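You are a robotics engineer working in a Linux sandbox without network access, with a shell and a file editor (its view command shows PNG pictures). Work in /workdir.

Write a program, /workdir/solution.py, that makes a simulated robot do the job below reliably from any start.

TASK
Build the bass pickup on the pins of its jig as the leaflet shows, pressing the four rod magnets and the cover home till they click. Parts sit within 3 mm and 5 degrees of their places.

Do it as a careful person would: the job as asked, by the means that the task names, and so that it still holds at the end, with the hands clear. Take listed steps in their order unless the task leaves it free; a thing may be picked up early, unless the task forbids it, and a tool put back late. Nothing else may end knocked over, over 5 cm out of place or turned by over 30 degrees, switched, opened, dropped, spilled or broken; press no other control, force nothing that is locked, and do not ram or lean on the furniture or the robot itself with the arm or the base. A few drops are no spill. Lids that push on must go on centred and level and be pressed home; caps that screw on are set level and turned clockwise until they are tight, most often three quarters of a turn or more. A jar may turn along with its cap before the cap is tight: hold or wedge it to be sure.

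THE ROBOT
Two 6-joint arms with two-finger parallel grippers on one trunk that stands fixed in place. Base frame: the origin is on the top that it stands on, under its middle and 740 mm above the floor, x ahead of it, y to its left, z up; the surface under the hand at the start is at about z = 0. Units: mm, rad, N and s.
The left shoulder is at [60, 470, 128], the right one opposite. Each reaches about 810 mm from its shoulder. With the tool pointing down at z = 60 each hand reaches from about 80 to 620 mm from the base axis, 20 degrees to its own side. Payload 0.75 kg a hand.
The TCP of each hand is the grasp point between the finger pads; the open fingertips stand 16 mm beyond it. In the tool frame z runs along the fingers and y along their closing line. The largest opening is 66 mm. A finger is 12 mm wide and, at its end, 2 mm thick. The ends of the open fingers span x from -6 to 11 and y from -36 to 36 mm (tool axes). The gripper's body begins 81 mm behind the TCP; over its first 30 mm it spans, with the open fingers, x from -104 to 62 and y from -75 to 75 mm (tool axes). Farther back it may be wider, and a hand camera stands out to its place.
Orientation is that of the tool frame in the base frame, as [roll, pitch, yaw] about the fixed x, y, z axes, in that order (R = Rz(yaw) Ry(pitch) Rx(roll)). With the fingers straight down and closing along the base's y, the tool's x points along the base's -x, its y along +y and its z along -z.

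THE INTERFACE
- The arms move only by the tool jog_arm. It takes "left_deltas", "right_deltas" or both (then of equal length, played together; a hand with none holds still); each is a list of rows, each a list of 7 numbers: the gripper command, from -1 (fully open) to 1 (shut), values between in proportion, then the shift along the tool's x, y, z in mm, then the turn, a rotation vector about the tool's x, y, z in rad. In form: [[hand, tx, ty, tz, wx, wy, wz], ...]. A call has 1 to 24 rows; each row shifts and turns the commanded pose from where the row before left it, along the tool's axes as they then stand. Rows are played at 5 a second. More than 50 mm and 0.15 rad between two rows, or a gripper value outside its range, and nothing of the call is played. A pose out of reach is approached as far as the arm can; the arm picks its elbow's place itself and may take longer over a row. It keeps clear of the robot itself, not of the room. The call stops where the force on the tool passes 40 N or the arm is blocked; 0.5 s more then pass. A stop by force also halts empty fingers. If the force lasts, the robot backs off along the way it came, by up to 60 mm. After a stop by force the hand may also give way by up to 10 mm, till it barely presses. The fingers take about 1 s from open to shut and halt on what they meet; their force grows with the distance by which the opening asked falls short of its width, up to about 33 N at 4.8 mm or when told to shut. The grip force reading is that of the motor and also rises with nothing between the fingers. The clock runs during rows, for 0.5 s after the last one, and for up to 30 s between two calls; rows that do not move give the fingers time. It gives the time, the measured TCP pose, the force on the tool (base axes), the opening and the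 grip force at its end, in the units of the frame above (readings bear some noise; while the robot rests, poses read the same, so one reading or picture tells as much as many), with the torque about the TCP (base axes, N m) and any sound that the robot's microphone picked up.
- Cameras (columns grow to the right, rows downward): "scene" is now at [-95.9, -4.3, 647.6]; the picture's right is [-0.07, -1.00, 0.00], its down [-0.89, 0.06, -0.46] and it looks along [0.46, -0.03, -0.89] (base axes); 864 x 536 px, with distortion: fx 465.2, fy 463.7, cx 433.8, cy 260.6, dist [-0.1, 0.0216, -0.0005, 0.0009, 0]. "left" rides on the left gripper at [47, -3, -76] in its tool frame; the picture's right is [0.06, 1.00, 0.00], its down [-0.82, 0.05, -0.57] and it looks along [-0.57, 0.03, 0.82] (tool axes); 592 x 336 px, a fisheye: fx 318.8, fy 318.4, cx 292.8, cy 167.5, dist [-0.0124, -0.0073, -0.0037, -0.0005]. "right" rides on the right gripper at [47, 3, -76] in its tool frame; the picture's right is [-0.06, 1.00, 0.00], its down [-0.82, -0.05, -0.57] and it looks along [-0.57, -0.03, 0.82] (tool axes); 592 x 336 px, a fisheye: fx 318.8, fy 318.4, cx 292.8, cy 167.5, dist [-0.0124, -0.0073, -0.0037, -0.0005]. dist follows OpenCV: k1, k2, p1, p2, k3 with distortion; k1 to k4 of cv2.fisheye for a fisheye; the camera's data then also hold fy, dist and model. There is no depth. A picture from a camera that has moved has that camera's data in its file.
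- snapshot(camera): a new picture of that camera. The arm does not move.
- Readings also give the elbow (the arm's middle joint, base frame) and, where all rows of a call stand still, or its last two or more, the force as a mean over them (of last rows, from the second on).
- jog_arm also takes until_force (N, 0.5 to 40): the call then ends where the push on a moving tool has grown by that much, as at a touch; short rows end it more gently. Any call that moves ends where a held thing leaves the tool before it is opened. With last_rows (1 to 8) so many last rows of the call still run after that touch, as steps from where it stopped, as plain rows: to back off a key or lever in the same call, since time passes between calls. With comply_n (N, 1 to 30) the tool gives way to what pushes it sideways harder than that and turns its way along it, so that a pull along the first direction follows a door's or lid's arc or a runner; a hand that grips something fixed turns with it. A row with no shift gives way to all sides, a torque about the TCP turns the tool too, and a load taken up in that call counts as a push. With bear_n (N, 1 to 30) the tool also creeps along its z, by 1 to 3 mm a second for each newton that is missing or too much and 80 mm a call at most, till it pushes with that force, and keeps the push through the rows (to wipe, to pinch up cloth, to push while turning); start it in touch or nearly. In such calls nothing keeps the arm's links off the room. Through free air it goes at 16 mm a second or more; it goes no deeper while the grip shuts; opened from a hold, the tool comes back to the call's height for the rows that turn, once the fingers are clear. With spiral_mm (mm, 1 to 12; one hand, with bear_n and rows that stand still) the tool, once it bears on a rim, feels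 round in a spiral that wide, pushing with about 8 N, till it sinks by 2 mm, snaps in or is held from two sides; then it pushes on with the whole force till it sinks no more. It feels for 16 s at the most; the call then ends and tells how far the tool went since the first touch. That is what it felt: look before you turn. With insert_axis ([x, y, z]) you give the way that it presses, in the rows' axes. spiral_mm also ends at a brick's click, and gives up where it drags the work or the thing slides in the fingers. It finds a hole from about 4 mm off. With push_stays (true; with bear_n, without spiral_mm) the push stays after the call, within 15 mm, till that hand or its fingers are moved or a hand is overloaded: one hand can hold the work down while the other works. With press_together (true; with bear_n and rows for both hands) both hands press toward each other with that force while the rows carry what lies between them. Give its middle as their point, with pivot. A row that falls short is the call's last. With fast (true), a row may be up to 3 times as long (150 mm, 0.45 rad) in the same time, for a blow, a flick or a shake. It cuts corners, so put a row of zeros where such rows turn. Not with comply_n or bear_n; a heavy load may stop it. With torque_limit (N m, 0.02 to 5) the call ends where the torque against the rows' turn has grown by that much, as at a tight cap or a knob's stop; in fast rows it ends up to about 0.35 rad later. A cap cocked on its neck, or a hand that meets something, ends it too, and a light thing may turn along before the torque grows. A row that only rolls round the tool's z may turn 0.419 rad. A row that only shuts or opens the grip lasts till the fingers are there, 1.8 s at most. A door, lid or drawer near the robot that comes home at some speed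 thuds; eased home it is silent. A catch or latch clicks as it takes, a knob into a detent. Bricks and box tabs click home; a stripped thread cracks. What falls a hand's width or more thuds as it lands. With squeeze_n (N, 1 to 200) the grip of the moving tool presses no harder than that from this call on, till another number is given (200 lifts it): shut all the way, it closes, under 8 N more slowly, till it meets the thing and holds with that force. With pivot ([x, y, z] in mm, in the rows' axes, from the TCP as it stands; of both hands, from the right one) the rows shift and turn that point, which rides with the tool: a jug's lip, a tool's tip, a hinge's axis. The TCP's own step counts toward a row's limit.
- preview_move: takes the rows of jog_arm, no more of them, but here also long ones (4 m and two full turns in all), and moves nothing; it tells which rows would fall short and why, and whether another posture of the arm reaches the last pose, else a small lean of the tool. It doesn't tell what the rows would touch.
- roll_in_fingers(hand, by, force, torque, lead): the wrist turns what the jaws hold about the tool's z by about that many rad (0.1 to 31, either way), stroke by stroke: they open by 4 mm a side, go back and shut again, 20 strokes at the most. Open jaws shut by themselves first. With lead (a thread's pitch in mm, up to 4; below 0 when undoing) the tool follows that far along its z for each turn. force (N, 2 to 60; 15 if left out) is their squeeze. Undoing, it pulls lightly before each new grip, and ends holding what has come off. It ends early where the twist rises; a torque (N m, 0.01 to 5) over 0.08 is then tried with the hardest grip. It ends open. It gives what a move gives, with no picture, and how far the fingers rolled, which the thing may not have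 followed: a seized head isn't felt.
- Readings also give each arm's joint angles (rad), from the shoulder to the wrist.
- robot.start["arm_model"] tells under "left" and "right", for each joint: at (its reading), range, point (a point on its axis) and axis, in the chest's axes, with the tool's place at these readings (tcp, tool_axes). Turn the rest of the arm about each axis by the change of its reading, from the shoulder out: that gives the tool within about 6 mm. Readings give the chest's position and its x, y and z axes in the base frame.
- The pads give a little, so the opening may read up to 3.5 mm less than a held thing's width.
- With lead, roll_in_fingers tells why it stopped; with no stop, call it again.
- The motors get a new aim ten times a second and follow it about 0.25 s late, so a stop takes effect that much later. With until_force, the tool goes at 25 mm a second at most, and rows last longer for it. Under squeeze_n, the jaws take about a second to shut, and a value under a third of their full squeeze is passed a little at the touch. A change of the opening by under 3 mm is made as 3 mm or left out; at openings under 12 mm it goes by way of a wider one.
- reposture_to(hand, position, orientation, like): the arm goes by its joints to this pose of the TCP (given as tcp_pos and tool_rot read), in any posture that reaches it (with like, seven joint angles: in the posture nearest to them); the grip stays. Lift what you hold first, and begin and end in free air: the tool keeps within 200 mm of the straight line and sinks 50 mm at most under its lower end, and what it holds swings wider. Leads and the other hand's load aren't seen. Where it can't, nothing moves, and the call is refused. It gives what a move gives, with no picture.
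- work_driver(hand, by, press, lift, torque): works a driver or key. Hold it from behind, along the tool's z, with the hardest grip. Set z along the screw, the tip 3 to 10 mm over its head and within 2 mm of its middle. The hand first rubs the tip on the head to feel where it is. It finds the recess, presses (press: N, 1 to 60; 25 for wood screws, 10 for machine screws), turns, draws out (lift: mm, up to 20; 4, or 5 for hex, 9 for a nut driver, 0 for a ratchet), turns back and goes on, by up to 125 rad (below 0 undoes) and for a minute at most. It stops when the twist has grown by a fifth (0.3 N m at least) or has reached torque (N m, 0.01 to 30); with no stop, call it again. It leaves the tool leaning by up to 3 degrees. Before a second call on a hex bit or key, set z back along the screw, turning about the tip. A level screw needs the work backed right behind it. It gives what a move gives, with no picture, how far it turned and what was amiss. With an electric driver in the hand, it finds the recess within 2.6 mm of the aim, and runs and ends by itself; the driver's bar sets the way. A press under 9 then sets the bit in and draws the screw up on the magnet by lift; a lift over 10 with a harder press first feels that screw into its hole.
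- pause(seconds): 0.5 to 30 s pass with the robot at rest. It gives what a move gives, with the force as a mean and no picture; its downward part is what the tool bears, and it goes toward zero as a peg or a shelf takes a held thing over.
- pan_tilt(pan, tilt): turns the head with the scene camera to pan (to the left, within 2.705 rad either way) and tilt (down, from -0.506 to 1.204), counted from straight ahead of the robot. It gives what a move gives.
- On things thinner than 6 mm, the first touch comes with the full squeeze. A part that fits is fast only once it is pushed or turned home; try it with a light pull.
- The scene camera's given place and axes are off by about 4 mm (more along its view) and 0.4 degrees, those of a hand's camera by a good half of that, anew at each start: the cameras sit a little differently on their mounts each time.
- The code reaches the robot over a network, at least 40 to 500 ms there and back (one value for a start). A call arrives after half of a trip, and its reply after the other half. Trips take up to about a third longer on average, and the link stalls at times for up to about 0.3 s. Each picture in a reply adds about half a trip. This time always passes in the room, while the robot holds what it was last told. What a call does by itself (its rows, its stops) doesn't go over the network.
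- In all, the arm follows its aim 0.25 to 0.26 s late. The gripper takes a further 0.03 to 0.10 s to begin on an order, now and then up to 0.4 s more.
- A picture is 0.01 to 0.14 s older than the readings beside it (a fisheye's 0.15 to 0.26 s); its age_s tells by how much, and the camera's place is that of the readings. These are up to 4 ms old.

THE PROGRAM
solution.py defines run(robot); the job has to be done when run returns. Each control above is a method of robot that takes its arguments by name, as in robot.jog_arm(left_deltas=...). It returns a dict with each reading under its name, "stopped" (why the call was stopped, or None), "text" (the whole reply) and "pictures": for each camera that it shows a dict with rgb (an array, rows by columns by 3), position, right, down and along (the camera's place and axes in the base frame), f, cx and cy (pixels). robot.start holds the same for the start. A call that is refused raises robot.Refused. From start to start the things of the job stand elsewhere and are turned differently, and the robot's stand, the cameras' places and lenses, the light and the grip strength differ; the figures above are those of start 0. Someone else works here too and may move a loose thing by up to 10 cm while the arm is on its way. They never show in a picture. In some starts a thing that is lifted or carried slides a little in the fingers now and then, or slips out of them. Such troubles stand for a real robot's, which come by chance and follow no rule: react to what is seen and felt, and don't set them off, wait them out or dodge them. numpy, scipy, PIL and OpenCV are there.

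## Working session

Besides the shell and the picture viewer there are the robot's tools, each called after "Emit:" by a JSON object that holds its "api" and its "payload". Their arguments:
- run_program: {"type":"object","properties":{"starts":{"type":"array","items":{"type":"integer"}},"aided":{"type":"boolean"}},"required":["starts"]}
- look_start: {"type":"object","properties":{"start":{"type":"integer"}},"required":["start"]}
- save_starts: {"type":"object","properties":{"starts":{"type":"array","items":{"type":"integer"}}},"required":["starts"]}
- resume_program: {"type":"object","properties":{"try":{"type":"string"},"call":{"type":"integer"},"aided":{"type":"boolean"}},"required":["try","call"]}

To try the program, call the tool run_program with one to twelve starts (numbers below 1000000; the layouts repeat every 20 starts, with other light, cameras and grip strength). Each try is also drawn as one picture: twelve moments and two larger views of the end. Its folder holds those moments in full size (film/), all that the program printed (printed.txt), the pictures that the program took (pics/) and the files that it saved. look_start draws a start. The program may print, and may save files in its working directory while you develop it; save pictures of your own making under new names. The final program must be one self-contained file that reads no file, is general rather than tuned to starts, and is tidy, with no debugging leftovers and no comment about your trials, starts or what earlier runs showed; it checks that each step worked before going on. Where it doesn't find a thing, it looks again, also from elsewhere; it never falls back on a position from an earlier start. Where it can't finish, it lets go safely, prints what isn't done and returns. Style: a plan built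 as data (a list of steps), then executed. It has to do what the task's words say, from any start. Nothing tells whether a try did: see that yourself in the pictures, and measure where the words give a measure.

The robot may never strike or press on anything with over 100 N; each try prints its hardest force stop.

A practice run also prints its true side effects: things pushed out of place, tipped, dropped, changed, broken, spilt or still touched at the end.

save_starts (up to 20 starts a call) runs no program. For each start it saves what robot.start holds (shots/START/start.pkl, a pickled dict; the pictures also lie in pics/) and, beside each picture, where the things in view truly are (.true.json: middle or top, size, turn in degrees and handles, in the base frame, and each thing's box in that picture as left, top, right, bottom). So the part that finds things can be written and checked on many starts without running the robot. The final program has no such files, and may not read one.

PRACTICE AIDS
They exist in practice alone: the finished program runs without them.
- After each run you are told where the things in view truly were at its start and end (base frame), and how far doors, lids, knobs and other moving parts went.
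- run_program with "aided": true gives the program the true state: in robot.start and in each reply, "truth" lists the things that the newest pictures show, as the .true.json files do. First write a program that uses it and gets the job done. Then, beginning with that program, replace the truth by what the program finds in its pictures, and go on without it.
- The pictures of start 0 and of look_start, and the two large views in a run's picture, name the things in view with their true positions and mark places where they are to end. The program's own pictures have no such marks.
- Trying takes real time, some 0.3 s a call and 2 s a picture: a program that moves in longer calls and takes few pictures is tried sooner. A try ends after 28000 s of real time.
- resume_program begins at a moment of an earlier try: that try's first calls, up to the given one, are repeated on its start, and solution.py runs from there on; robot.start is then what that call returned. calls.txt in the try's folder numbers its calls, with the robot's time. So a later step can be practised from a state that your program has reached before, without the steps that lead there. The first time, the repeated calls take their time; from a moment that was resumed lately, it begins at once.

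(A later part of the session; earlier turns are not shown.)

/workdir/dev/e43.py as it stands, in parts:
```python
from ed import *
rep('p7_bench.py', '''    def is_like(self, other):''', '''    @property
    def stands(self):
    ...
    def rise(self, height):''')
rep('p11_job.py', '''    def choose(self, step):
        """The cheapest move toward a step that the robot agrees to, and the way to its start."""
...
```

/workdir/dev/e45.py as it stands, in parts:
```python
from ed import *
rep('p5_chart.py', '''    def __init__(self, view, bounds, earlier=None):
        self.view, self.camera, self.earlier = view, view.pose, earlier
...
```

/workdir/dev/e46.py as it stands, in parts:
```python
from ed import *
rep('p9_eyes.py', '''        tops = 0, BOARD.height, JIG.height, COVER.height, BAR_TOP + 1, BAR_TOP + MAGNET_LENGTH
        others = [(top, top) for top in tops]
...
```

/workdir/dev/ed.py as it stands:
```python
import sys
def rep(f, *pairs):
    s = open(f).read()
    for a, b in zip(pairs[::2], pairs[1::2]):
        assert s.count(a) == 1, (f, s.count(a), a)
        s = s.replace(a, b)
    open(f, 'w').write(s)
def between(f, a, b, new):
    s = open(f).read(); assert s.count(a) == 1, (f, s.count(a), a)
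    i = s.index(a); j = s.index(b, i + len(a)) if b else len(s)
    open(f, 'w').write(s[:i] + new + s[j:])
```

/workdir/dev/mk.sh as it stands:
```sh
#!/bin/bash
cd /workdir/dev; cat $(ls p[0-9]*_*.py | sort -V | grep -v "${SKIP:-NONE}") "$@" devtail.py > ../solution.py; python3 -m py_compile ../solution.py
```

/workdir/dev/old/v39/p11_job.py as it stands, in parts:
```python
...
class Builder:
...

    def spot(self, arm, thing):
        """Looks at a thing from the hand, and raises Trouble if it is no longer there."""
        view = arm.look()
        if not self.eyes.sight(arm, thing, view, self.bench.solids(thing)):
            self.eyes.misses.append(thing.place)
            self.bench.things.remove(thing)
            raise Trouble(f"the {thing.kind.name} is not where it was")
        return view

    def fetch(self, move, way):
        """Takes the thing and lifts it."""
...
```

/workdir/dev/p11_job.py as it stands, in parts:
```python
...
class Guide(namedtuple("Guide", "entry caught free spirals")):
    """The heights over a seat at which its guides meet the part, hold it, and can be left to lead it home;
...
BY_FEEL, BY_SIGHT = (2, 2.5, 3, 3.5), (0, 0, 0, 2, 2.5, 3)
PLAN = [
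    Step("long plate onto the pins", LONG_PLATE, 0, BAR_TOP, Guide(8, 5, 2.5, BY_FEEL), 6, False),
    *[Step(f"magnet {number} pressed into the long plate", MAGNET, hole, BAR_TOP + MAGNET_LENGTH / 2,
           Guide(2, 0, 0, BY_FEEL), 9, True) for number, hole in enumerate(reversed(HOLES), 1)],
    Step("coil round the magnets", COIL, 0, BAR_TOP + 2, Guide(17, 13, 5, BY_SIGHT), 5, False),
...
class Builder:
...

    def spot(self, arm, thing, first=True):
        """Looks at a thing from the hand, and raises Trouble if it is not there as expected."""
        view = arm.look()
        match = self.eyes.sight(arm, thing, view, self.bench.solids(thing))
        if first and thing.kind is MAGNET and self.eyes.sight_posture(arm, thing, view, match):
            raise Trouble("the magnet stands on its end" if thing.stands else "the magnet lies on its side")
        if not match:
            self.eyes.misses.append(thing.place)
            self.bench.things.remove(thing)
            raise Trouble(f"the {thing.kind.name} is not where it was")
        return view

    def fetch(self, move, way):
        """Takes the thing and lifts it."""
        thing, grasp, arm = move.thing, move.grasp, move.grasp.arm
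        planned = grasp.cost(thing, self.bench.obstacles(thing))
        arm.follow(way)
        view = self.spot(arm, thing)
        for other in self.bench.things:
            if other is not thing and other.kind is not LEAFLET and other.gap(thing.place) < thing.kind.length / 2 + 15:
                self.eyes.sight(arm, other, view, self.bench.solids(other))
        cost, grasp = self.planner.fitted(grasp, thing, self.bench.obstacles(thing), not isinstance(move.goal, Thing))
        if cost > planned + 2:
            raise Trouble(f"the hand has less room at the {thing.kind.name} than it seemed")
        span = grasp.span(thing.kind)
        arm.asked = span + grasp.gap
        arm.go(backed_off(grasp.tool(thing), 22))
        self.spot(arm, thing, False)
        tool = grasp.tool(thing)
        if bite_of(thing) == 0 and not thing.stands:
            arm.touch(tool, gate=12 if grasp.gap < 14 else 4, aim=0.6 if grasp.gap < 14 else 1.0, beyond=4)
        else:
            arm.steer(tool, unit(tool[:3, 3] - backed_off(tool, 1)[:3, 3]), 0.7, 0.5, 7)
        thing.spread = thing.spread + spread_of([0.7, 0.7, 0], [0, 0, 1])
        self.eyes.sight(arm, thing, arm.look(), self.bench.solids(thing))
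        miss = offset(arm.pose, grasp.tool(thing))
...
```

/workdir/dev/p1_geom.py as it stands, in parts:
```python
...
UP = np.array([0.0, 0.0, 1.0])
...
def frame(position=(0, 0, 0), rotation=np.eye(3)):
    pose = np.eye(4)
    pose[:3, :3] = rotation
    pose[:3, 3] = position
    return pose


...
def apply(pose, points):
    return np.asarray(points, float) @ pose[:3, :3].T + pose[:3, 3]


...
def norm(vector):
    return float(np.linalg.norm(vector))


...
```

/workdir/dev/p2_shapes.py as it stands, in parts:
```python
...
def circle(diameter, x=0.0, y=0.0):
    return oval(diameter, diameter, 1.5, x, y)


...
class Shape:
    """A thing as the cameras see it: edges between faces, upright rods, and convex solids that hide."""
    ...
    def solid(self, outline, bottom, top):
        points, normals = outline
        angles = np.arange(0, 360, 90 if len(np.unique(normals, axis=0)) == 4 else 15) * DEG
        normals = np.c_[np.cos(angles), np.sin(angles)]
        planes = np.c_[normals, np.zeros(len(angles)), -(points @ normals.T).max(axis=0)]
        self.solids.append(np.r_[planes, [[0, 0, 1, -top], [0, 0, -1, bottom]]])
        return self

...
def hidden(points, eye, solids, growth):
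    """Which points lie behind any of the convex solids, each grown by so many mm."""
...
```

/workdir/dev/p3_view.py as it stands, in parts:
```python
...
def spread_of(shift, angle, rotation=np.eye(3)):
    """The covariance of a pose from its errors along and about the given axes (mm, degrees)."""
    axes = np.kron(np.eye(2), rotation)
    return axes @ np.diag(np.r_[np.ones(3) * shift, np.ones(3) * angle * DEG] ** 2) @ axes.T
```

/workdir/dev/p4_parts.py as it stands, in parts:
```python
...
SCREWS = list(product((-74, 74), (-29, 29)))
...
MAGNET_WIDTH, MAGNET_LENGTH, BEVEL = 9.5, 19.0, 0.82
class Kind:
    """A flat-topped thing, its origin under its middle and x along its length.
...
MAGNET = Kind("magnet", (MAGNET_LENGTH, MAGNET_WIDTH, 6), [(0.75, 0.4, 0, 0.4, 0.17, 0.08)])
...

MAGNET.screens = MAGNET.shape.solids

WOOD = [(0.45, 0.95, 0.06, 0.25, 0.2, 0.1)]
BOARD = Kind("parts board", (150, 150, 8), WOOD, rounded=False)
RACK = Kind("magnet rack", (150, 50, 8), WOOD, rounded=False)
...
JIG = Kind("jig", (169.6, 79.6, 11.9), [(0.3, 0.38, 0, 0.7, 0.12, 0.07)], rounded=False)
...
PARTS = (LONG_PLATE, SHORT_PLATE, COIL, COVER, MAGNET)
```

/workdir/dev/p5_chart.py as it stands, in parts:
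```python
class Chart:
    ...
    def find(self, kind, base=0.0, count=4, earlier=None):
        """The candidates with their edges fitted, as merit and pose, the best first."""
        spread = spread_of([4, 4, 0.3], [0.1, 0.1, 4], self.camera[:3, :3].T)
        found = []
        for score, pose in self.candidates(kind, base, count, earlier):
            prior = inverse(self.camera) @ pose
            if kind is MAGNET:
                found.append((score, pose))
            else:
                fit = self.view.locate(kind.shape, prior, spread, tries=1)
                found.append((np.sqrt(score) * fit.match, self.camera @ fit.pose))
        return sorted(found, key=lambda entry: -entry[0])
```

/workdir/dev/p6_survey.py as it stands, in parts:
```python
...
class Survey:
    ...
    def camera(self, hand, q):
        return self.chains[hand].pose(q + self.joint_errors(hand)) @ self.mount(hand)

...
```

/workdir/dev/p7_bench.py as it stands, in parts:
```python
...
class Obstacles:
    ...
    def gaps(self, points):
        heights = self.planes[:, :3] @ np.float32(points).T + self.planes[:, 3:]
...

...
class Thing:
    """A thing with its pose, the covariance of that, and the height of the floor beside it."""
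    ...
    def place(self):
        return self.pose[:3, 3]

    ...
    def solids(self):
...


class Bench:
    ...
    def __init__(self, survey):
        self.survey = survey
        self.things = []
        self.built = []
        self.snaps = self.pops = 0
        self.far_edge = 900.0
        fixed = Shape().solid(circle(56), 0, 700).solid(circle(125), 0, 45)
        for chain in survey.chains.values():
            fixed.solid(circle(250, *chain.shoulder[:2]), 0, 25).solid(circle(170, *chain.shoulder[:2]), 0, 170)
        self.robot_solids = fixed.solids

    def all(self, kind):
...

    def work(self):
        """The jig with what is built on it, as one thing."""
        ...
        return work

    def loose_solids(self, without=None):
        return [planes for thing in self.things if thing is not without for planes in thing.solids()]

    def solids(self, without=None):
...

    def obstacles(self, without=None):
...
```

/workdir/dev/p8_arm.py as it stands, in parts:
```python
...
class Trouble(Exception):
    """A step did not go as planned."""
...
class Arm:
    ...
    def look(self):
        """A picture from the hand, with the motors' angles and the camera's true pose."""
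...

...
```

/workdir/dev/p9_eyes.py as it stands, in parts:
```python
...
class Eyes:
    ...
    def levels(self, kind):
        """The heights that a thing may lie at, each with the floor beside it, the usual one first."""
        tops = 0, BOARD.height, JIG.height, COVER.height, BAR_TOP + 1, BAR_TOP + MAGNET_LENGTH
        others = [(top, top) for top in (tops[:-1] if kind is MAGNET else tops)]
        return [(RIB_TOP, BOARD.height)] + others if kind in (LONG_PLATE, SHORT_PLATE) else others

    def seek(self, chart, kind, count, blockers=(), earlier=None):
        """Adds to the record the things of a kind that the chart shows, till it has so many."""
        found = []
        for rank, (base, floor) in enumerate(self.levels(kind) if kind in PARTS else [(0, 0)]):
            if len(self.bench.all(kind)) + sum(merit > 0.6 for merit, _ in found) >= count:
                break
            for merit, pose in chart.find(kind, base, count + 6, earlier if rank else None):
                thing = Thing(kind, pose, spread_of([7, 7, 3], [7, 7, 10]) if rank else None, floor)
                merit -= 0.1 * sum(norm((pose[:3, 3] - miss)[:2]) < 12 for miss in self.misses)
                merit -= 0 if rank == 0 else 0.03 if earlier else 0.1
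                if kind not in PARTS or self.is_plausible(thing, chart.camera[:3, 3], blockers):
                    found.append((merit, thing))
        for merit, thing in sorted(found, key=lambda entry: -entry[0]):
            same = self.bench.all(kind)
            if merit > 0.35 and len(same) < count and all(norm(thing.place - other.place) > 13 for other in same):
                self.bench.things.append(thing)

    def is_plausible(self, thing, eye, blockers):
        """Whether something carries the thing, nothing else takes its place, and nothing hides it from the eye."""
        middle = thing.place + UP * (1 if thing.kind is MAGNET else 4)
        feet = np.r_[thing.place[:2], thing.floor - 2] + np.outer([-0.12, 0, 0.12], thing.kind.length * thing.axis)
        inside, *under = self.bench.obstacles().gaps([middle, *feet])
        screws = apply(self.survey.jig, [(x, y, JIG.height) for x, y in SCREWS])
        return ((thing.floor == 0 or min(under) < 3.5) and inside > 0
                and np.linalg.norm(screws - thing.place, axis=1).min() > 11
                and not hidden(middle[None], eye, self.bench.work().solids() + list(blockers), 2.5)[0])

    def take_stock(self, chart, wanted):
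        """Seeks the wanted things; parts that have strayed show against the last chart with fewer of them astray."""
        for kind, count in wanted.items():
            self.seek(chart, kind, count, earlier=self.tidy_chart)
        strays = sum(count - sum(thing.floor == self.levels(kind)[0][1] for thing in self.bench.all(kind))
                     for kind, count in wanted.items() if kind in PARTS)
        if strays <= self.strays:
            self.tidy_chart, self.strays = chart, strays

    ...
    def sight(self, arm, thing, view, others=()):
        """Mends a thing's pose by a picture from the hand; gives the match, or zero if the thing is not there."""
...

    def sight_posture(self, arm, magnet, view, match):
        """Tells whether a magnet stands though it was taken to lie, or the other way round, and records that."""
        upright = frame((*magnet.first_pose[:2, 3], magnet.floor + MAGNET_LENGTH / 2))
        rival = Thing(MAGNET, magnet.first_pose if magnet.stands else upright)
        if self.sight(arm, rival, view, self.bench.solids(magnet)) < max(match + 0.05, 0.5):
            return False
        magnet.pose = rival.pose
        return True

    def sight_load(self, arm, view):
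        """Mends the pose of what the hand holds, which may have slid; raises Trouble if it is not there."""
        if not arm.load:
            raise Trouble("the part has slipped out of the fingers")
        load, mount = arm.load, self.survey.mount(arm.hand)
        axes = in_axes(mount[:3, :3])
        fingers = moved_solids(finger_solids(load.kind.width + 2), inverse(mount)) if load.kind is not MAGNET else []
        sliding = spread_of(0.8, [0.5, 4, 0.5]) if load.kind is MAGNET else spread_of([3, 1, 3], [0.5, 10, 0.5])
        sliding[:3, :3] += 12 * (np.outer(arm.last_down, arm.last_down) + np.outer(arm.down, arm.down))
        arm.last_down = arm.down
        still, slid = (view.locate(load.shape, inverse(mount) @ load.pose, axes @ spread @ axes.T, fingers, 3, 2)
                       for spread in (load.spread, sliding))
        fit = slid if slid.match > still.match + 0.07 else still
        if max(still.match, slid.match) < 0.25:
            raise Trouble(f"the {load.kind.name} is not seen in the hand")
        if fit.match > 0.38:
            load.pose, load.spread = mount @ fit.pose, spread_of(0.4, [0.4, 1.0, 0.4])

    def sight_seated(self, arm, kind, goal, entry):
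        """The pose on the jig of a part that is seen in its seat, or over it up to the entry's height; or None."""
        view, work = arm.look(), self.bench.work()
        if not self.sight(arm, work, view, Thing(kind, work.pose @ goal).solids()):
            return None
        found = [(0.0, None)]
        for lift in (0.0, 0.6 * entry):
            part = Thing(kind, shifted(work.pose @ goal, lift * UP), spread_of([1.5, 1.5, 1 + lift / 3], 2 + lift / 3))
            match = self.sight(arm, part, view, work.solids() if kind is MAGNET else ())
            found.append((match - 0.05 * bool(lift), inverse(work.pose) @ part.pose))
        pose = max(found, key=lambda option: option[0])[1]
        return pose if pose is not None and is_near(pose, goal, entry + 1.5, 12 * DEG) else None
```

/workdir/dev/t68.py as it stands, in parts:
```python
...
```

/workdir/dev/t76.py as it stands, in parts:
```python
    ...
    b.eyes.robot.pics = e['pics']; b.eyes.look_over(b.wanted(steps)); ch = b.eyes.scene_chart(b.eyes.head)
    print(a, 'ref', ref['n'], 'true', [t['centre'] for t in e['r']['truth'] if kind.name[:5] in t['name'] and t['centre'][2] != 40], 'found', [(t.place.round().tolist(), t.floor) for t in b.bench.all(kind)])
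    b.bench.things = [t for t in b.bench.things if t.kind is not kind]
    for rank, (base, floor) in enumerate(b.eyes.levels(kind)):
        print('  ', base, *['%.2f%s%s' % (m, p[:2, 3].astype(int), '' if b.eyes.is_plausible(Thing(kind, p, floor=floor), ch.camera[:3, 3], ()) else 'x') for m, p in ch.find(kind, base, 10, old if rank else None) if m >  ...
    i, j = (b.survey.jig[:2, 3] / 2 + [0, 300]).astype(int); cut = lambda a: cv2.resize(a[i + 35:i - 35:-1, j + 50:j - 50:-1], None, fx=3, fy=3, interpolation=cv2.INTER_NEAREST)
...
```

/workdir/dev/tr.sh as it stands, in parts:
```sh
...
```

```bash
cd /workdir/dev; mkdir -p old/v46; cp p[0-9]*_*.py devtail.py old/v46/; cat > e47.py <<'EOF'
from ed import *
rep('p4_parts.py', '''
MAGNET.screens = MAGNET.shape.solids
''', '''MAGNET.screens = MAGNET.shape.solids
MAGNET_ON_END = Kind("magnet", (MAGNET_WIDTH, MAGNET_WIDTH, MAGNET_LENGTH), MAGNET.paints)
MAGNET_ON_END.lying, MAGNET_ON_END.yaws = frame((0, 0, MAGNET_LENGTH / 2)), [0.0]
''')
rep('p5_chart.py', "if kind is MAGNET:", "if kind in (MAGNET, MAGNET_ON_END):")
between('p9_eyes.py', '    def seek(', '    def take_stock(', '''    def seek(self, chart, kind, count, blockers=(), earlier=None):
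        """Adds to the record the things of a kind that the chart shows, till it has so many."""
        aspects = [(kind, 0.0), (MAGNET_ON_END, 0.2)] if kind is MAGNET and earlier else [(kind, 0.0)]
        found = []
        for rank, ((aspect, doubt), (base, floor)) in enumerate(product(aspects, self.levels(kind))):
            if len(self.bench.all(kind)) + sum(merit > 0.6 for merit, _ in found) >= count:
                break
            doubt += 0 if rank == 0 else 0.03 if earlier else 0.1
            for merit, pose in chart.find(aspect, base, count + 6, earlier if rank else None):
                thing = Thing(kind, pose, spread_of([7, 7, 3], [7, 7, 10]) if rank else None, floor)
                missed = sum(miss.stands == thing.stands and norm((miss.place - thing.place)[:2]) < 12
                             for miss in self.misses)
                if kind not in PARTS or self.is_plausible(thing, chart.camera[:3, 3], blockers):
                    found.append((merit - doubt - 0.1 * missed, thing))
        for merit, thing in sorted(found, key=lambda entry: -entry[0]):
            same = self.bench.all(kind)
            if merit > 0.35 and len(same) < count and all(norm(thing.place - other.place) > 13 for other in same):
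                self.bench.things.append(thing)

    def is_plausible(self, thing, eye, blockers):
        """Whether something carries the thing, nothing else takes its place, and nothing hides it from the eye."""
        top = thing.place + UP * (9 if thing.stands else 1 if thing.kind is MAGNET else 4)
        feet = np.r_[thing.place[:2], thing.floor - 2] + np.outer([-0.12, 0, 0.12], thing.kind.length * thing.axis)
        inside, *under = self.bench.obstacles().gaps([top, *feet])
        screws = apply(self.survey.jig, [(x, y, JIG.height) for x, y in SCREWS])
        screens = self.bench.work().solids() + self.bench.shoulders + list(blockers)
        return ((thing.floor == 0 or min(under) < 3.5) and inside > 0
                and np.linalg.norm(screws - thing.place, axis=1).min() > 11
                and not hidden(top[None], eye, screens, 2.5)[0])

''')
rep('p9_eyes.py', '''        tops = 0, BOARD.height,''', '''        if kind not in PARTS:
            return [(0, 0)]
        tops = 0, BOARD.height,''', "found = [(0.0, None)]", "found = [(0.36, None)]")
between('p9_eyes.py', '    def sight_posture(', '    def sight_load(', '')
rep('p7_bench.py', '''        fixed = Shape().solid(circle(56), 0, 700).solid(circle(125), 0, 45)
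        for chain in survey.chains.values():
            fixed.solid(circle(250, *chain.shoulder[:2]), 0, 25).solid(circle(170, *chain.shoulder[:2]), 0, 170)
        self.robot_solids = fixed.solids
''', '''        mounts = Shape()
        for chain in survey.chains.values():
            mounts.solid(circle(250, *chain.shoulder[:2]), 0, 25).solid(circle(170, *chain.shoulder[:2]), 0, 170)
        self.shoulders = mounts.solids
        self.robot_solids = self.shoulders + Shape().solid(circle(56), 0, 700).solid(circle(125), 0, 45).solids
''')
between('p11_job.py', '    def spot(', '    def fetch(', '''    def spot(self, arm, thing):
        """Looks at a loose thing from the hand, and raises Trouble if it is not there as expected."""
        view, expected = arm.look(), Thing(thing.kind, thing.pose)
        if not self.eyes.sight(arm, thing, view, self.bench.solids(thing)) or self.bench.is_built(thing):
            self.eyes.misses.append(expected)
            self.bench.things.remove(thing)
            raise Trouble(f"the {thing.kind.name} is not where it was")
        return view

''')
rep('p7_bench.py', '''    def loose_solids(''', '''    def is_built(self, thing):
        """Whether what was taken for a loose thing is in fact a part that has been built in."""
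        return any(part.kind is thing.kind and norm(apply(self.survey.jig, part.place) - thing.place) < 7
                   for part in self.built)

    def loose_solids(''')
rep('p11_job.py', "self.spot(arm, thing, False)", "self.spot(arm, thing)", "Guide(2, 0, 0, BY_FEEL)", "Guide(2, 0, 0, BY_FEEL[:2])")
EOF
PYTHONPATH=. python3 e47.py; ./mk.sh
sed -i 's/for m, p in ch.find(kind, base, 10, old if rank else None) if m > 0.25\]\[:7\])/for m, p in ch.find(MAGNET_ON_END if kind is MAGNET else kind, base, 10, old) if m > 0.4][:5])/; s/\[(t.place.round().tolist(), t.floor) for t in b.bench.all(kind)\]/[(t.place.round().tolist(), t.floor, t.stands) for t in b.bench.all(kind)]/' t76.py
python3 t76.py 042_start7004:149:1 042_start7000:170:1 042_start7003:202:1 042_start7002:138:1 042_start7005:163:1 042_start7001:292:2 042_start7002:361:3 | grep -v '^   [0-9.]*$'
```

```text
042_start7004:149:1 ref 98 true [[323.0, 52.0, 42.0], [164.0, -46.0, 5.0], [451.0, 99.0, 5.0], [440.0, -72.0, 5.0], [250.0, -190.0, 7.0]] found [([448.0, 100.0, 5.0], 0, np.False_), ([158.0, -48.0, 5.0], 0, np.False_), ([438.0, -70.0, 5.0], 0, np.False_), ([318.0, 54.0, 40.0], 31.0, np.True_)]
   0 0.70[338  56]x
   8 0.69[334  56]x 0.45[  94 -548]x
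   11.9 0.68[330  56]x
   15 0.68[328  54]x 0.45[  92 -542]x
   31.0 0.64[318  54]
042_start7000:170:1 ref 102 true [[297.0, 49.0, 5.0], [460.0, -171.0, 5.0], [459.0, -259.0, 5.0], [342.0, -46.0, 22.0], [430.0, -279.0, 7.0]] found [([458.0, -174.0, 5.0], 0, np.False_), ([292.0, 46.0, 5.0], 0, np.False_), ([458.0, -264.0, 5.0], 0, np.False_), ([344.0, -50.0, 10.0], 0, np.True_)]
   0 0.90[344 -50]
   8 0.83[338 -50]
   11.9 0.87[336 -48]
   15 0.89[334 -48]
   31.0 0.85[322 -48]x
042_start7003:202:1 ref 89 true [[183.0, 49.0, 5.0], [327.0, -178.0, 5.0], [266.0, -40.0, 37.0], [47.0, -221.0, 5.0], [200.0, -290.0, 7.0]] found [([182.0, 48.0, 5.0], 0, np.False_), ([44.0, -220.0, 5.0], 0, np.False_), ([326.0, -178.0, 5.0], 0, np.False_), ([266.0, -40.0, 36.0], 31.0, np.False_)]
   0 0.58[278 -38]x
   8 0.66[274 -36]x
   11.9 0.66[272 -36]x
   15 0.66[270 -36]x
   31.0 0.63[260 -36]
042_start7002:138:1 ref 98 true [[351.0, 98.0, 22.0], [197.0, -41.0, 5.0], [209.0, 74.0, 5.0], [283.0, 64.0, 5.0], [300.0, -140.0, 7.0]] found [([286.0, 60.0, 5.0], 0, np.False_), ([212.0, 72.0, 5.0], 0, np.False_), ([200.0, -46.0, 5.0], 0, np.False_), ([362.0, 98.0, 10.0], 0, np.True_)]
   0 0.91[362  98]
   8 0.89[356  96] 0.49[ 112 -532]x
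   11.9 0.88[352  96]
   15 0.85[350  96] 0.44[ 110 -526]x
   31.0 0.83[340  92]x 0.41[ 106 -518]x 0.41[ 106 -598]x
042_start7005:163:1 ref 96 true [[120.0, 44.0, 5.0], [291.0, -31.0, 5.0], [454.0, -241.0, 5.0], [235.0, 83.0, 22.0], [150.0, -190.0, 7.0]] found [([122.0, 42.0, 5.0], 0, np.False_), ([458.0, -244.0, 5.0], 0, np.False_), ([294.0, -32.0, 5.0], 0, np.False_), ([262.0, -138.0, 5.0], 0, np.False_)]
   0 0.61[242  84]
   8 0.54[238  82]x
   11.9 0.54[236  82]x
   15 0.60[234  82]x
   31.0 0.54[226  80]
042_start7001:292:2 ref 230 true [[390.0, -13.0, 5.0], [206.0, 17.0, 5.0], [284.0, -71.0, 37.0], [200.0, -290.0, 7.0]] found [([388.0, -18.0, 5.0], 0, np.False_), ([284.0, -74.0, 36.0], 31.0, np.False_), ([208.0, 14.0, 5.0], 0, np.False_)]
   0 0.77[294 -76]x 0.41[  98 -554]x
   8 0.78[290 -80]x 0.44[  96 -546]x
   11.9 0.75[288 -78]x
   15 0.75[286 -78]x 0.44[  94 -540]x
   31.0 0.77[276 -76]
042_start7002:361:3 ref 320 true [[351.0, 97.0, 22.0], [365.0, 74.0, 42.0], [300.0, -140.0, 7.0]] found [([370.0, 70.0, 40.0], 31.0, np.True_)]
   0 0.89[394  74]x
   8 0.89[388  74]x
   11.9 0.85[384  72]x
   15 0.89[382  72]x
   31.0 0.90[370  70]
```

```bash
cd /workdir/dev; cat > e48.py <<'EOF'
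from ed import *
rep('p9_eyes.py', '''        feet = np.r_[thing.place[:2], thing.floor - 2] + np.outer([-0.12, 0, 0.12], thing.kind.length * thing.axis)
        inside, *under = self.bench.obstacles().gaps([top, *feet])
''', '''        foot, along = np.r_[thing.place[:2], thing.floor], 0.12 * thing.kind.length * thing.axis * [1, 1, 0]
        inside, *under = self.bench.obstacles().gaps(foot + [2.5 * UP, -2 * UP, along - 2 * UP, -along - 2 * UP])
''')
EOF
PYTHONPATH=. python3 e48.py; ./mk.sh
python3 t76.py 042_start7004:149:1 042_start7000:170:1 042_start7003:202:1 042_start7002:138:1 042_start7001:292:2 042_start7002:361:3 | grep  '^042' | sed 's/np\.//g; s/\.0//g'
```

```text
042_start7004:149:1 ref 98 true [[323, 52, 42], [164, -46, 5], [451, 99, 5], [440, -72, 5], [250, -190, 7]] found [([448, 100, 5], 0, False_), ([158, -48, 5], 0, False_), ([438, -70, 5], 0, False_), ([318, 54, 40], 31, True_)]
042_start7000:170:1 ref 102 true [[297, 49, 5], [460, -171, 5], [459, -259, 5], [342, -46, 22], [430, -279, 7]] found [([458, -174, 5], 0, False_), ([292, 46, 5], 0, False_), ([458, -264, 5], 0, False_), ([336, -48, 21], 11.9, True_)]
042_start7003:202:1 ref 89 true [[183, 49, 5], [327, -178, 5], [266, -40, 37], [47, -221, 5], [200, -290, 7]] found [([182, 48, 5], 0, False_), ([44, -220, 5], 0, False_), ([326, -178, 5], 0, False_), ([266, -40, 36], 31, False_)]
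042_start7002:138:1 ref 98 true [[351, 98, 22], [197, -41, 5], [209, 74, 5], [283, 64, 5], [300, -140, 7]] found [([286, 60, 5], 0, False_), ([212, 72, 5], 0, False_), ([200, -46, 5], 0, False_), ([352, 96, 21], 11.9, True_)]
042_start7001:292:2 ref 230 true [[390, -13, 5], [206, 17, 5], [284, -71, 37], [200, -290, 7]] found [([388, -18, 5], 0, False_), ([284, -74, 36], 31, False_), ([208, 14, 5], 0, False_)]
042_start7002:361:3 ref 320 true [[351, 97, 22], [365, 74, 42], [300, -140, 7]] found [([370, 70, 40], 31, True_)]
```

Emit:
{"api": "run_program", "payload": {"starts": [152,153,154,155,156,157,158,159,160,161,162,163], "aided": true}}

```text
start 152: the program ran to its end; ended at 827 s after 595 calls; force stops 0; side effects: none; picture: runs/043_start152/film.png
truly, at the start (base frame, mm): long bobbin plate middle [131.0, 275.0, 17.0], turned -75.0 degrees; copper coil middle [140.0, 20.0, 6.0], turned 6.0 degrees; short bobbin plate middle [208.0, 296.0, 17.0], turned -75.0 degrees; rod magnet middle [263.0, -108.0, 5.0], turned 130.0 degrees; rod magnet middle [158.0, -281.0, 5.0], turned -72.0 degrees; rod magnet middle [60.0, -151.0, 5.0], turned -172.0 degrees; rod magnet middle [277.0, -163.0, 5.0], turned -21.0 degrees; oval pickup cover middle [332.0, -78.0, 8.0], turned 51.0 degrees; magnet rack middle [239.0, -224.0, 7.0], turned -96.0 degrees; leaflet middle [515.0, -15.0, 133.0], turned -83.0 degrees; ribbed parts board middle [170.0, 285.0, 8.0], turned -75.0 degrees
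truly, at the end (base frame, mm): long bobbin plate middle [270.0, 30.0, 31.0], turned -90.0 degrees; short bobbin plate middle [271.0, 30.0, 44.0], turned -90.0 degrees; rod magnet middle [270.0, 58.0, 40.0], turned -47.0 degrees; rod magnet middle [270.0, 39.0, 40.0], turned -44.0 degrees; rod magnet middle [270.0, 20.0, 40.0], turned -80.0 degrees; rod magnet middle [270.0, 1.0, 40.0], turned -105.0 degrees; oval pickup cover middle [270.0, 30.0, 40.0], turned 90.0 degrees; ribbed parts board middle [170.0, 285.0, 8.0], turned -75.0 degrees; magnet rack middle [238.0, -224.0, 7.0], turned -95.0 degrees

start 153: the program ran to its end; ended at 909 s after 520 calls; force stops 0; side effects: none; picture: runs/043_start153/film.png
truly, at the start (base frame, mm): long bobbin plate middle [245.0, 147.0, 17.0], turned -51.0 degrees; copper coil middle [225.0, -92.0, 6.0], turned 161.0 degrees; short bobbin plate middle [307.0, 197.0, 17.0], turned -51.0 degrees; rod magnet middle [450.0, -84.0, 5.0], turned -12.0 degrees; rod magnet middle [311.0, -51.0, 5.0], turned -79.0 degrees; rod magnet middle [386.0, -249.0, 5.0], turned 107.0 degrees; rod magnet middle [223.0, -163.0, 5.0], turned 116.0 degrees; oval pickup cover middle [490.0, -443.0, 8.0], turned 133.0 degrees; ribbed parts board middle [276.0, 172.0, 8.0], turned -51.0 degrees; leaflet middle [598.0, -82.0, 133.0], turned -86.0 degrees; magnet rack middle [300.0, -290.0, 7.0], turned -90.0 degrees
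truly, at the end (base frame, mm): long bobbin plate middle [370.0, -70.0, 31.0], turned 90.0 degrees; short bobbin plate middle [370.0, -70.0, 44.0], turned 90.0 degrees; rod magnet middle [370.0, -41.0, 40.0], turned -120.0 degrees; rod magnet middle [370.0, -60.0, 40.0], turned 105.0 degrees; rod magnet middle [370.0, -79.0, 40.0], turned -71.0 degrees; rod magnet middle [370.0, -98.0, 40.0], turned -135.0 degrees; oval pickup cover middle [370.0, -70.0, 40.0], turned -90.0 degrees; magnet rack middle [300.0, -290.0, 7.0], turned -90.0 degrees; ribbed parts board middle [276.0, 172.0, 8.0], turned -51.0 degrees; short tone bar middle [250.0, 810.0, 7.0], turned 0.0 degrees

start 154: the program ran to its end; ended at 985 s after 666 calls; force stops 0; side effects: none; picture: runs/043_start154/film.png
truly, at the start (base frame, mm): long bobbin plate middle [182.0, 223.0, 17.0], turned -98.0 degrees; copper coil middle [65.0, -196.0, 6.0], turned 112.0 degrees; short bobbin plate middle [262.0, 212.0, 17.0], turned -98.0 degrees; rod magnet middle [201.0, -357.0, 5.0], turned 115.0 degrees; rod magnet middle [381.0, -175.0, 5.0], turned -9.0 degrees; rod magnet middle [244.0, -127.0, 5.0], turned -151.0 degrees; rod magnet middle [177.0, -153.0, 5.0], turned -47.0 degrees; oval pickup cover middle [435.0, -226.0, 8.0], turned 81.0 degrees; magnet rack middle [250.0, -240.0, 7.0], turned -90.0 degrees; ribbed parts board middle [222.0, 217.0, 8.0], turned -98.0 degrees; leaflet middle [592.0, 63.0, 133.0], turned -90.0 degrees
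truly, at the end (base frame, mm): long bobbin plate middle [320.0, -20.0, 31.0], turned -90.0 degrees; copper coil middle [321.0, -19.0, 38.0], turned -90.0 degrees; short bobbin plate middle [321.0, -20.0, 44.0], turned -90.0 degrees; rod magnet middle [320.0, -48.0, 40.0], turned -86.0 degrees; rod magnet middle [320.0, -10.0, 40.0], turned -64.0 degrees; rod magnet middle [320.0, 9.0, 40.0], turned -41.0 degrees; rod magnet middle [320.0, -29.0, 40.0], turned -30.0 degrees; oval pickup cover middle [320.0, -20.0, 40.0], turned -90.0 degrees; magnet rack middle [250.0, -240.0, 7.0], turned -90.0 degrees; ribbed parts board middle [222.0, 217.0, 8.0], turned -98.0 degrees

start 155: the program ran to its end; ended at 2474 s after 1131 calls; force stops 0; side effects: none; picture: runs/043_start155/film.png
truly, at the start (base frame, mm): long bobbin plate middle [139.0, 235.0, 17.0], turned -117.0 degrees; copper coil middle [195.0, 28.0, 6.0], turned -80.0 degrees; short bobbin plate middle [210.0, 199.0, 17.0], turned -117.0 degrees; rod magnet middle [50.0, -285.0, 5.0], turned 67.0 degrees; rod magnet middle [133.0, -18.0, 5.0], turned -120.0 degrees; rod magnet middle [123.0, -138.0, 5.0], turned -92.0 degrees; rod magnet middle [363.0, -301.0, 5.0], turned -170.0 degrees; oval pickup cover middle [361.0, -407.0, 8.0], turned 72.0 degrees; leaflet middle [510.0, 37.0, 133.0], turned -102.0 degrees; ribbed parts board middle [175.0, 217.0, 8.0], turned -117.0 degrees; magnet rack middle [200.0, -240.0, 7.0], turned -90.0 degrees
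truly, at the end (base frame, mm): long bobbin plate middle [270.0, -20.0, 31.0], turned 90.0 degrees; copper coil middle [187.0, 27.0, 13.0], turned -82.0 degrees; short bobbin plate middle [210.0, 199.0, 17.0], turned -117.0 degrees; rod magnet middle [270.0, -48.0, 40.0], turned -59.0 degrees; rod magnet middle [270.0, -29.0, 40.0], turned -59.0 degrees; rod magnet middle [270.0, 9.0, 40.0], turned -58.0 degrees; rod magnet middle [270.0, -10.0, 40.0], turned -28.0 degrees; oval pickup cover middle [361.0, -407.0, 8.0], turned 72.0 degrees; magnet rack middle [200.0, -240.0, 7.0], turned -90.0 degrees; ribbed parts board middle [175.0, 217.0, 8.0], turned -117.0 degrees

start 156: the program ran to its end; ended at 970 s after 700 calls; force stops 0; side effects: none; picture: runs/043_start156/film.png
truly, at the start (base frame, mm): long bobbin plate middle [283.0, 166.0, 17.0], turned -89.0 degrees; copper coil middle [434.0, -21.0, 6.0], turned 82.0 degrees; short bobbin plate middle [363.0, 168.0, 17.0], turned -89.0 degrees; rod magnet middle [206.0, 10.0, 5.0], turned -81.0 degrees; rod magnet middle [62.0, -282.0, 5.0], turned -157.0 degrees; rod magnet middle [157.0, -93.0, 5.0], turned -96.0 degrees; rod magnet middle [147.0, -42.0, 5.0], turned -3.0 degrees; oval pickup cover middle [442.0, -341.0, 8.0], turned 166.0 degrees; magnet rack middle [250.0, -240.0, 7.0], turned -90.0 degrees; ribbed parts board middle [323.0, 167.0, 8.0], turned -89.0 degrees; leaflet middle [606.0, 47.0, 133.0], turned -85.0 degrees
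truly, at the end (base frame, mm): long bobbin plate middle [320.0, -20.0, 31.0], turned 90.0 degrees; copper coil middle [320.0, -19.0, 38.0], turned 90.0 degrees; short bobbin plate middle [320.0, -19.0, 44.0], turned -89.0 degrees; rod magnet middle [320.0, -10.0, 40.0], turned -65.0 degrees; rod magnet middle [320.0, -48.0, 40.0], turned -59.0 degrees; rod magnet middle [320.0, 9.0, 40.0], turned -63.0 degrees; rod magnet middle [320.0, -29.0, 40.0], turned 3.0 degrees; oval pickup cover middle [320.0, -20.0, 40.0], turned -90.0 degrees; magnet rack middle [250.0, -240.0, 7.0], turned -90.0 degrees; ribbed parts board middle [323.0, 167.0, 8.0], turned -89.0 degrees

start 157: the program ran to its end; ended at 829 s after 468 calls; force stops 0; side effects: none; picture: runs/043_start157/film.png
truly, at the start (base frame, mm): long bobbin plate middle [206.0, 162.0, 17.0], turned -99.0 degrees; copper coil middle [490.0, -34.0, 6.0], turned -74.0 degrees; short bobbin plate middle [285.0, 150.0, 17.0], turned -99.0 degrees; rod magnet middle [297.0, -39.0, 5.0], turned -153.0 degrees; rod magnet middle [255.0, -174.0, 13.0], turned -53.0 degrees; rod magnet middle [466.0, -145.0, 5.0], turned 36.0 degrees; rod magnet middle [387.0, -92.0, 5.0], turned 89.0 degrees; oval pickup cover middle [252.0, -339.0, 8.0], turned 38.0 degrees; magnet rack middle [270.0, -151.0, 7.0], turned -60.0 degrees; ribbed parts board middle [246.0, 156.0, 8.0], turned -99.0 degrees; leaflet middle [642.0, 106.0, 133.0], turned -88.0 degrees
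truly, at the end (base frame, mm): long bobbin plate middle [370.0, 30.0, 31.0], turned -90.0 degrees; short bobbin plate middle [371.0, 29.0, 44.0], turned 90.0 degrees; rod magnet middle [370.0, 20.0, 40.0], turned -105.0 degrees; rod magnet middle [370.0, 1.0, 40.0], turned -104.0 degrees; rod magnet middle [370.0, 39.0, 40.0], turned -105.0 degrees; rod magnet middle [370.0, 58.0, 40.0], turned -75.0 degrees; oval pickup cover middle [370.0, 30.0, 40.0], turned -90.0 degrees; ribbed parts board middle [246.0, 156.0, 8.0], turned -99.0 degrees; magnet rack middle [267.0, -150.0, 7.0], turned -64.0 degrees

start 158: the program ran to its end; ended at 867 s after 563 calls; force stops 0; side effects: none; picture: runs/043_start158/film.png
truly, at the start (base frame, mm): long bobbin plate middle [231.0, 178.0, 17.0], turned -77.0 degrees; copper coil middle [392.0, -301.0, 6.0], turned 19.0 degrees; short bobbin plate middle [309.0, 195.0, 17.0], turned -77.0 degrees; rod magnet middle [167.0, -288.0, 5.0], turned 17.0 degrees; rod magnet middle [379.0, -204.0, 5.0], turned 147.0 degrees; rod magnet middle [442.0, -249.0, 5.0], turned -87.0 degrees; rod magnet middle [210.0, -76.0, 5.0], turned 118.0 degrees; oval pickup cover middle [254.0, -360.0, 8.0], turned -4.0 degrees; ribbed parts board middle [270.0, 186.0, 8.0], turned -77.0 degrees; magnet rack middle [250.0, -240.0, 7.0], turned -90.0 degrees; leaflet middle [592.0, -9.0, 133.0], turned -89.0 degrees
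truly, at the end (base frame, mm): long bobbin plate middle [320.0, -20.0, 31.0], turned 90.0 degrees; short bobbin plate middle [321.0, -19.0, 44.0], turned 90.0 degrees; rod magnet middle [320.0, -48.0, 40.0], turned -59.0 degrees; rod magnet middle [320.0, 9.0, 40.0], turned -90.0 degrees; rod magnet middle [320.0, -10.0, 40.0], turned -90.0 degrees; rod magnet middle [320.0, -29.0, 40.0], turned -119.0 degrees; oval pickup cover middle [320.0, -20.0, 40.0], turned 90.0 degrees; magnet rack middle [250.0, -240.0, 7.0], turned -90.0 degrees; ribbed parts board middle [271.0, 186.0, 8.0], turned -77.0 degrees

start 159: the program ran to its end; ended at 927 s after 540 calls; force stops 0; side effects: none; picture: runs/043_start159/film.png
truly, at the start (base frame, mm): long bobbin plate middle [155.0, 150.0, 17.0], turned -113.0 degrees; copper coil middle [201.0, -137.0, 6.0], turned 30.0 degrees; short bobbin plate middle [229.0, 119.0, 17.0], turned -113.0 degrees; rod magnet middle [329.0, -257.0, 5.0], turned 50.0 degrees; rod magnet middle [188.0, -326.0, 5.0], turned -76.0 degrees; rod magnet middle [454.0, -224.0, 5.0], turned 148.0 degrees; rod magnet middle [399.0, -255.0, 5.0], turned -41.0 degrees; oval pickup cover middle [399.0, -151.0, 8.0], turned -103.0 degrees; ribbed parts board middle [192.0, 134.0, 8.0], turned -113.0 degrees; magnet rack middle [250.0, -290.0, 7.0], turned -90.0 degrees; leaflet middle [604.0, -115.0, 133.0], turned -94.0 degrees
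truly, at the end (base frame, mm): long bobbin plate middle [320.0, -70.0, 31.0], turned -90.0 degrees; copper coil middle [321.0, -69.0, 38.0], turned 91.0 degrees; short bobbin plate middle [320.0, -69.0, 44.0], turned -90.0 degrees; rod magnet middle [320.0, -41.0, 40.0], turned -89.0 degrees; rod magnet middle [320.0, -79.0, 40.0], turned -58.0 degrees; rod magnet middle [320.0, -60.0, 40.0], turned -59.0 degrees; rod magnet middle [320.0, -98.0, 40.0], turned -119.0 degrees; oval pickup cover middle [320.0, -70.0, 40.0], turned -90.0 degrees; magnet rack middle [250.0, -290.0, 7.0], turned -90.0 degrees; short tone bar middle [200.0, 810.0, 7.0], turned 0.0 degrees; ribbed parts board middle [192.0, 134.0, 8.0], turned -113.0 degrees

start 160: the program ran to its end; ended at 890 s after 541 calls; force stops 0; side effects: none; picture: runs/043_start160/film.png
truly, at the start (base frame, mm): long bobbin plate middle [326.0, 187.0, 17.0], turned -94.0 degrees; copper coil middle [407.0, 69.0, 6.0], turned -7.0 degrees; short bobbin plate middle [406.0, 181.0, 17.0], turned -94.0 degrees; rod magnet middle [297.0, 49.0, 5.0], turned 12.0 degrees; rod magnet middle [460.0, -171.0, 5.0], turned -114.0 degrees; rod magnet middle [459.0, -259.0, 5.0], turned -48.0 degrees; rod magnet middle [516.0, -124.0, 5.0], turned -24.0 degrees; oval pickup cover middle [184.0, 5.0, 8.0], turned -115.0 degrees; ribbed parts board middle [366.0, 184.0, 8.0], turned -94.0 degrees; magnet rack middle [430.0, -279.0, 7.0], turned -51.0 degrees; leaflet middle [657.0, -37.0, 133.0], turned -95.0 degrees
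truly, at the end (base frame, mm): long bobbin plate middle [370.0, -70.0, 31.0], turned 90.0 degrees; short bobbin plate middle [370.0, -69.0, 44.0], turned 90.0 degrees; rod magnet middle [370.0, -98.0, 40.0], turned -89.0 degrees; rod magnet middle [370.0, -60.0, 40.0], turned -45.0 degrees; rod magnet middle [370.0, -79.0, 40.0], turned -30.0 degrees; rod magnet middle [370.0, -41.0, 40.0], turned -89.0 degrees; oval pickup cover middle [370.0, -70.0, 40.0], turned -90.0 degrees; magnet rack middle [428.0, -280.0, 7.0], turned -51.0 degrees; ribbed parts board middle [366.0, 184.0, 8.0], turned -94.0 degrees; short tone bar middle [250.0, 810.0, 7.0], turned 0.0 degrees

start 161: the program ran to its end; ended at 936 s after 575 calls; force stops 0; side effects: none; picture: runs/043_start161/film.png
truly, at the start (base frame, mm): long bobbin plate middle [273.0, 143.0, 17.0], turned -57.0 degrees; copper coil middle [546.0, -268.0, 6.0], turned -32.0 degrees; short bobbin plate middle [340.0, 187.0, 17.0], turned -57.0 degrees; rod magnet middle [357.0, 25.0, 5.0], turned -97.0 degrees; rod magnet middle [283.0, -261.0, 5.0], turned 67.0 degrees; rod magnet middle [206.0, 17.0, 5.0], turned 113.0 degrees; rod magnet middle [399.0, -90.0, 5.0], turned 164.0 degrees; oval pickup cover middle [98.0, -78.0, 8.0], turned 55.0 degrees; ribbed parts board middle [307.0, 165.0, 8.0], turned -57.0 degrees; magnet rack middle [200.0, -290.0, 7.0], turned -90.0 degrees; leaflet middle [539.0, 32.0, 133.0], turned -86.0 degrees
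truly, at the end (base frame, mm): long bobbin plate middle [270.0, -70.0, 31.0], turned 90.0 degrees; short bobbin plate middle [270.0, -69.0, 44.0], turned -90.0 degrees; rod magnet middle [270.0, -79.0, 40.0], turned -76.0 degrees; rod magnet middle [270.0, -41.0, 40.0], turned -75.0 degrees; rod magnet middle [270.0, -98.0, 40.0], turned -74.0 degrees; rod magnet middle [270.0, -60.0, 40.0], turned -15.0 degrees; oval pickup cover middle [270.0, -70.0, 40.0], turned 90.0 degrees; magnet rack middle [200.0, -290.0, 7.0], turned -90.0 degrees; ribbed parts board middle [307.0, 165.0, 8.0], turned -57.0 degrees

start 162: the program ran to its end; ended at 1057 s after 684 calls; force stops 0; side effects: none; picture: runs/043_start162/film.png
truly, at the start (base frame, mm): long bobbin plate middle [306.0, 349.0, 17.0], turned -116.0 degrees; copper coil middle [464.0, 75.0, 6.0], turned -161.0 degrees; short bobbin plate middle [378.0, 314.0, 17.0], turned -116.0 degrees; rod magnet middle [173.0, 76.0, 5.0], turned 43.0 degrees; rod magnet middle [197.0, -41.0, 5.0], turned 16.0 degrees; rod magnet middle [209.0, 74.0, 5.0], turned -26.0 degrees; rod magnet middle [283.0, 64.0, 5.0], turned 39.0 degrees; oval pickup cover middle [406.0, -77.0, 8.0], turned 40.0 degrees; ribbed parts board middle [342.0, 332.0, 8.0], turned -116.0 degrees; magnet rack middle [300.0, -140.0, 7.0], turned -90.0 degrees
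truly, at the end (base frame, mm): long bobbin plate middle [370.0, 80.0, 31.0], turned -90.0 degrees; short bobbin plate middle [370.0, 79.0, 44.0], turned 90.0 degrees; rod magnet middle [370.0, 108.0, 40.0], turned -104.0 degrees; rod magnet middle [370.0, 51.0, 40.0], turned -60.0 degrees; rod magnet middle [370.0, 70.0, 40.0], turned -120.0 degrees; rod magnet middle [370.0, 89.0, 40.0], turned -135.0 degrees; oval pickup cover middle [370.0, 80.0, 40.0], turned 90.0 degrees; ribbed parts board middle [342.0, 332.0, 8.0], turned -116.0 degrees; magnet rack middle [300.0, -140.0, 7.0], turned -90.0 degrees

start 163: the program ran to its end; ended at 816 s after 527 calls; force stops 0; side effects: none; picture: runs/043_start163/film.png
truly, at the start (base frame, mm): long bobbin plate middle [195.0, 182.0, 17.0], turned -59.0 degrees; copper coil middle [320.0, -325.0, 6.0], turned 59.0 degrees; short bobbin plate middle [263.0, 223.0, 17.0], turned -59.0 degrees; rod magnet middle [183.0, 49.0, 5.0], turned 47.0 degrees; rod magnet middle [327.0, -178.0, 5.0], turned 63.0 degrees; rod magnet middle [215.0, -422.0, 5.0], turned 156.0 degrees; rod magnet middle [47.0, -221.0, 5.0], turned -6.0 degrees; oval pickup cover middle [131.0, -163.0, 8.0], turned -10.0 degrees; ribbed parts board middle [229.0, 203.0, 8.0], turned -59.0 degrees; leaflet middle [492.0, 14.0, 133.0], turned -95.0 degrees; magnet rack middle [200.0, -290.0, 7.0], turned -90.0 degrees
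truly, at the end (base frame, mm): long bobbin plate middle [270.0, -70.0, 31.0], turned 90.0 degrees; short bobbin plate middle [270.0, -70.0, 44.0], turned 90.0 degrees; rod magnet middle [270.0, -79.0, 40.0], turned -91.0 degrees; rod magnet middle [270.0, -60.0, 40.0], turned -59.0 degrees; rod magnet middle [270.0, -41.0, 40.0], turned -91.0 degrees; rod magnet middle [270.0, -98.0, 40.0], turned -119.0 degrees; oval pickup cover middle [270.0, -70.0, 40.0], turned 90.0 degrees; magnet rack middle [200.0, -290.0, 7.0], turned -90.0 degrees; ribbed parts board middle [229.0, 203.0, 8.0], turned -59.0 degrees
```

```bash
cd /workdir/dev; ./tr.sh 043 4 | cut -c1-140 | sed 's/ onto the pins//'; python3 t68.py 043_start155 coil | cut -c1-150 | head -20
```

```text
== 152 snaps 5 pops 0 done 8
== 153 snaps 5 pops 0 done 8
== 154 snaps 5 pops 0 done 8
== 155 snaps 4 pops 0 done 5
coil: the left arm did not arrive: stopped in row 4 (left hand): the held thing left the tool; the commanded pose is now the measured one
19 coil: no coil is to be seen
stopped: gave up after 20 attempts (no coil is to be seen); not done: coil, short plate, cover pressed on
 #386 the held thing left the tool; the comman {}
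== 156 snaps 5 pops 0 done 8
== 157 snaps 5 pops 0 done 8
== 158 snaps 5 pops 0 done 8
long plate: the left arm did not arrive: stopped in row 4 (left hand): the held thing left the tool; the commanded pose is now
 #64 the held thing left the tool; the comman {}
 c False
 c False
 c False
== 159 snaps 5 pops 0 done 8
magnet 2: the hand has less room at the magnet than it seemed
== 160 snaps 5 pops 0 done 8
== 161 snaps 5 pops 0 done 8
== 162 snaps 9 pops 4 done 8
 #563 {' first touch': [-2.4, -0.9, -0.2], 'heard': 'pop, pop, pop, pop'}
== 163 snaps 5 pops 0 done 8
magnet 1: the magnet is not where it was
7  scene copper coi [195.0, 28.0, 6.0] tilt 0 yaw -80.0
393 pick scene copper coi [187.0, 27.0, 13.0] tilt 90 yaw -82.0
```

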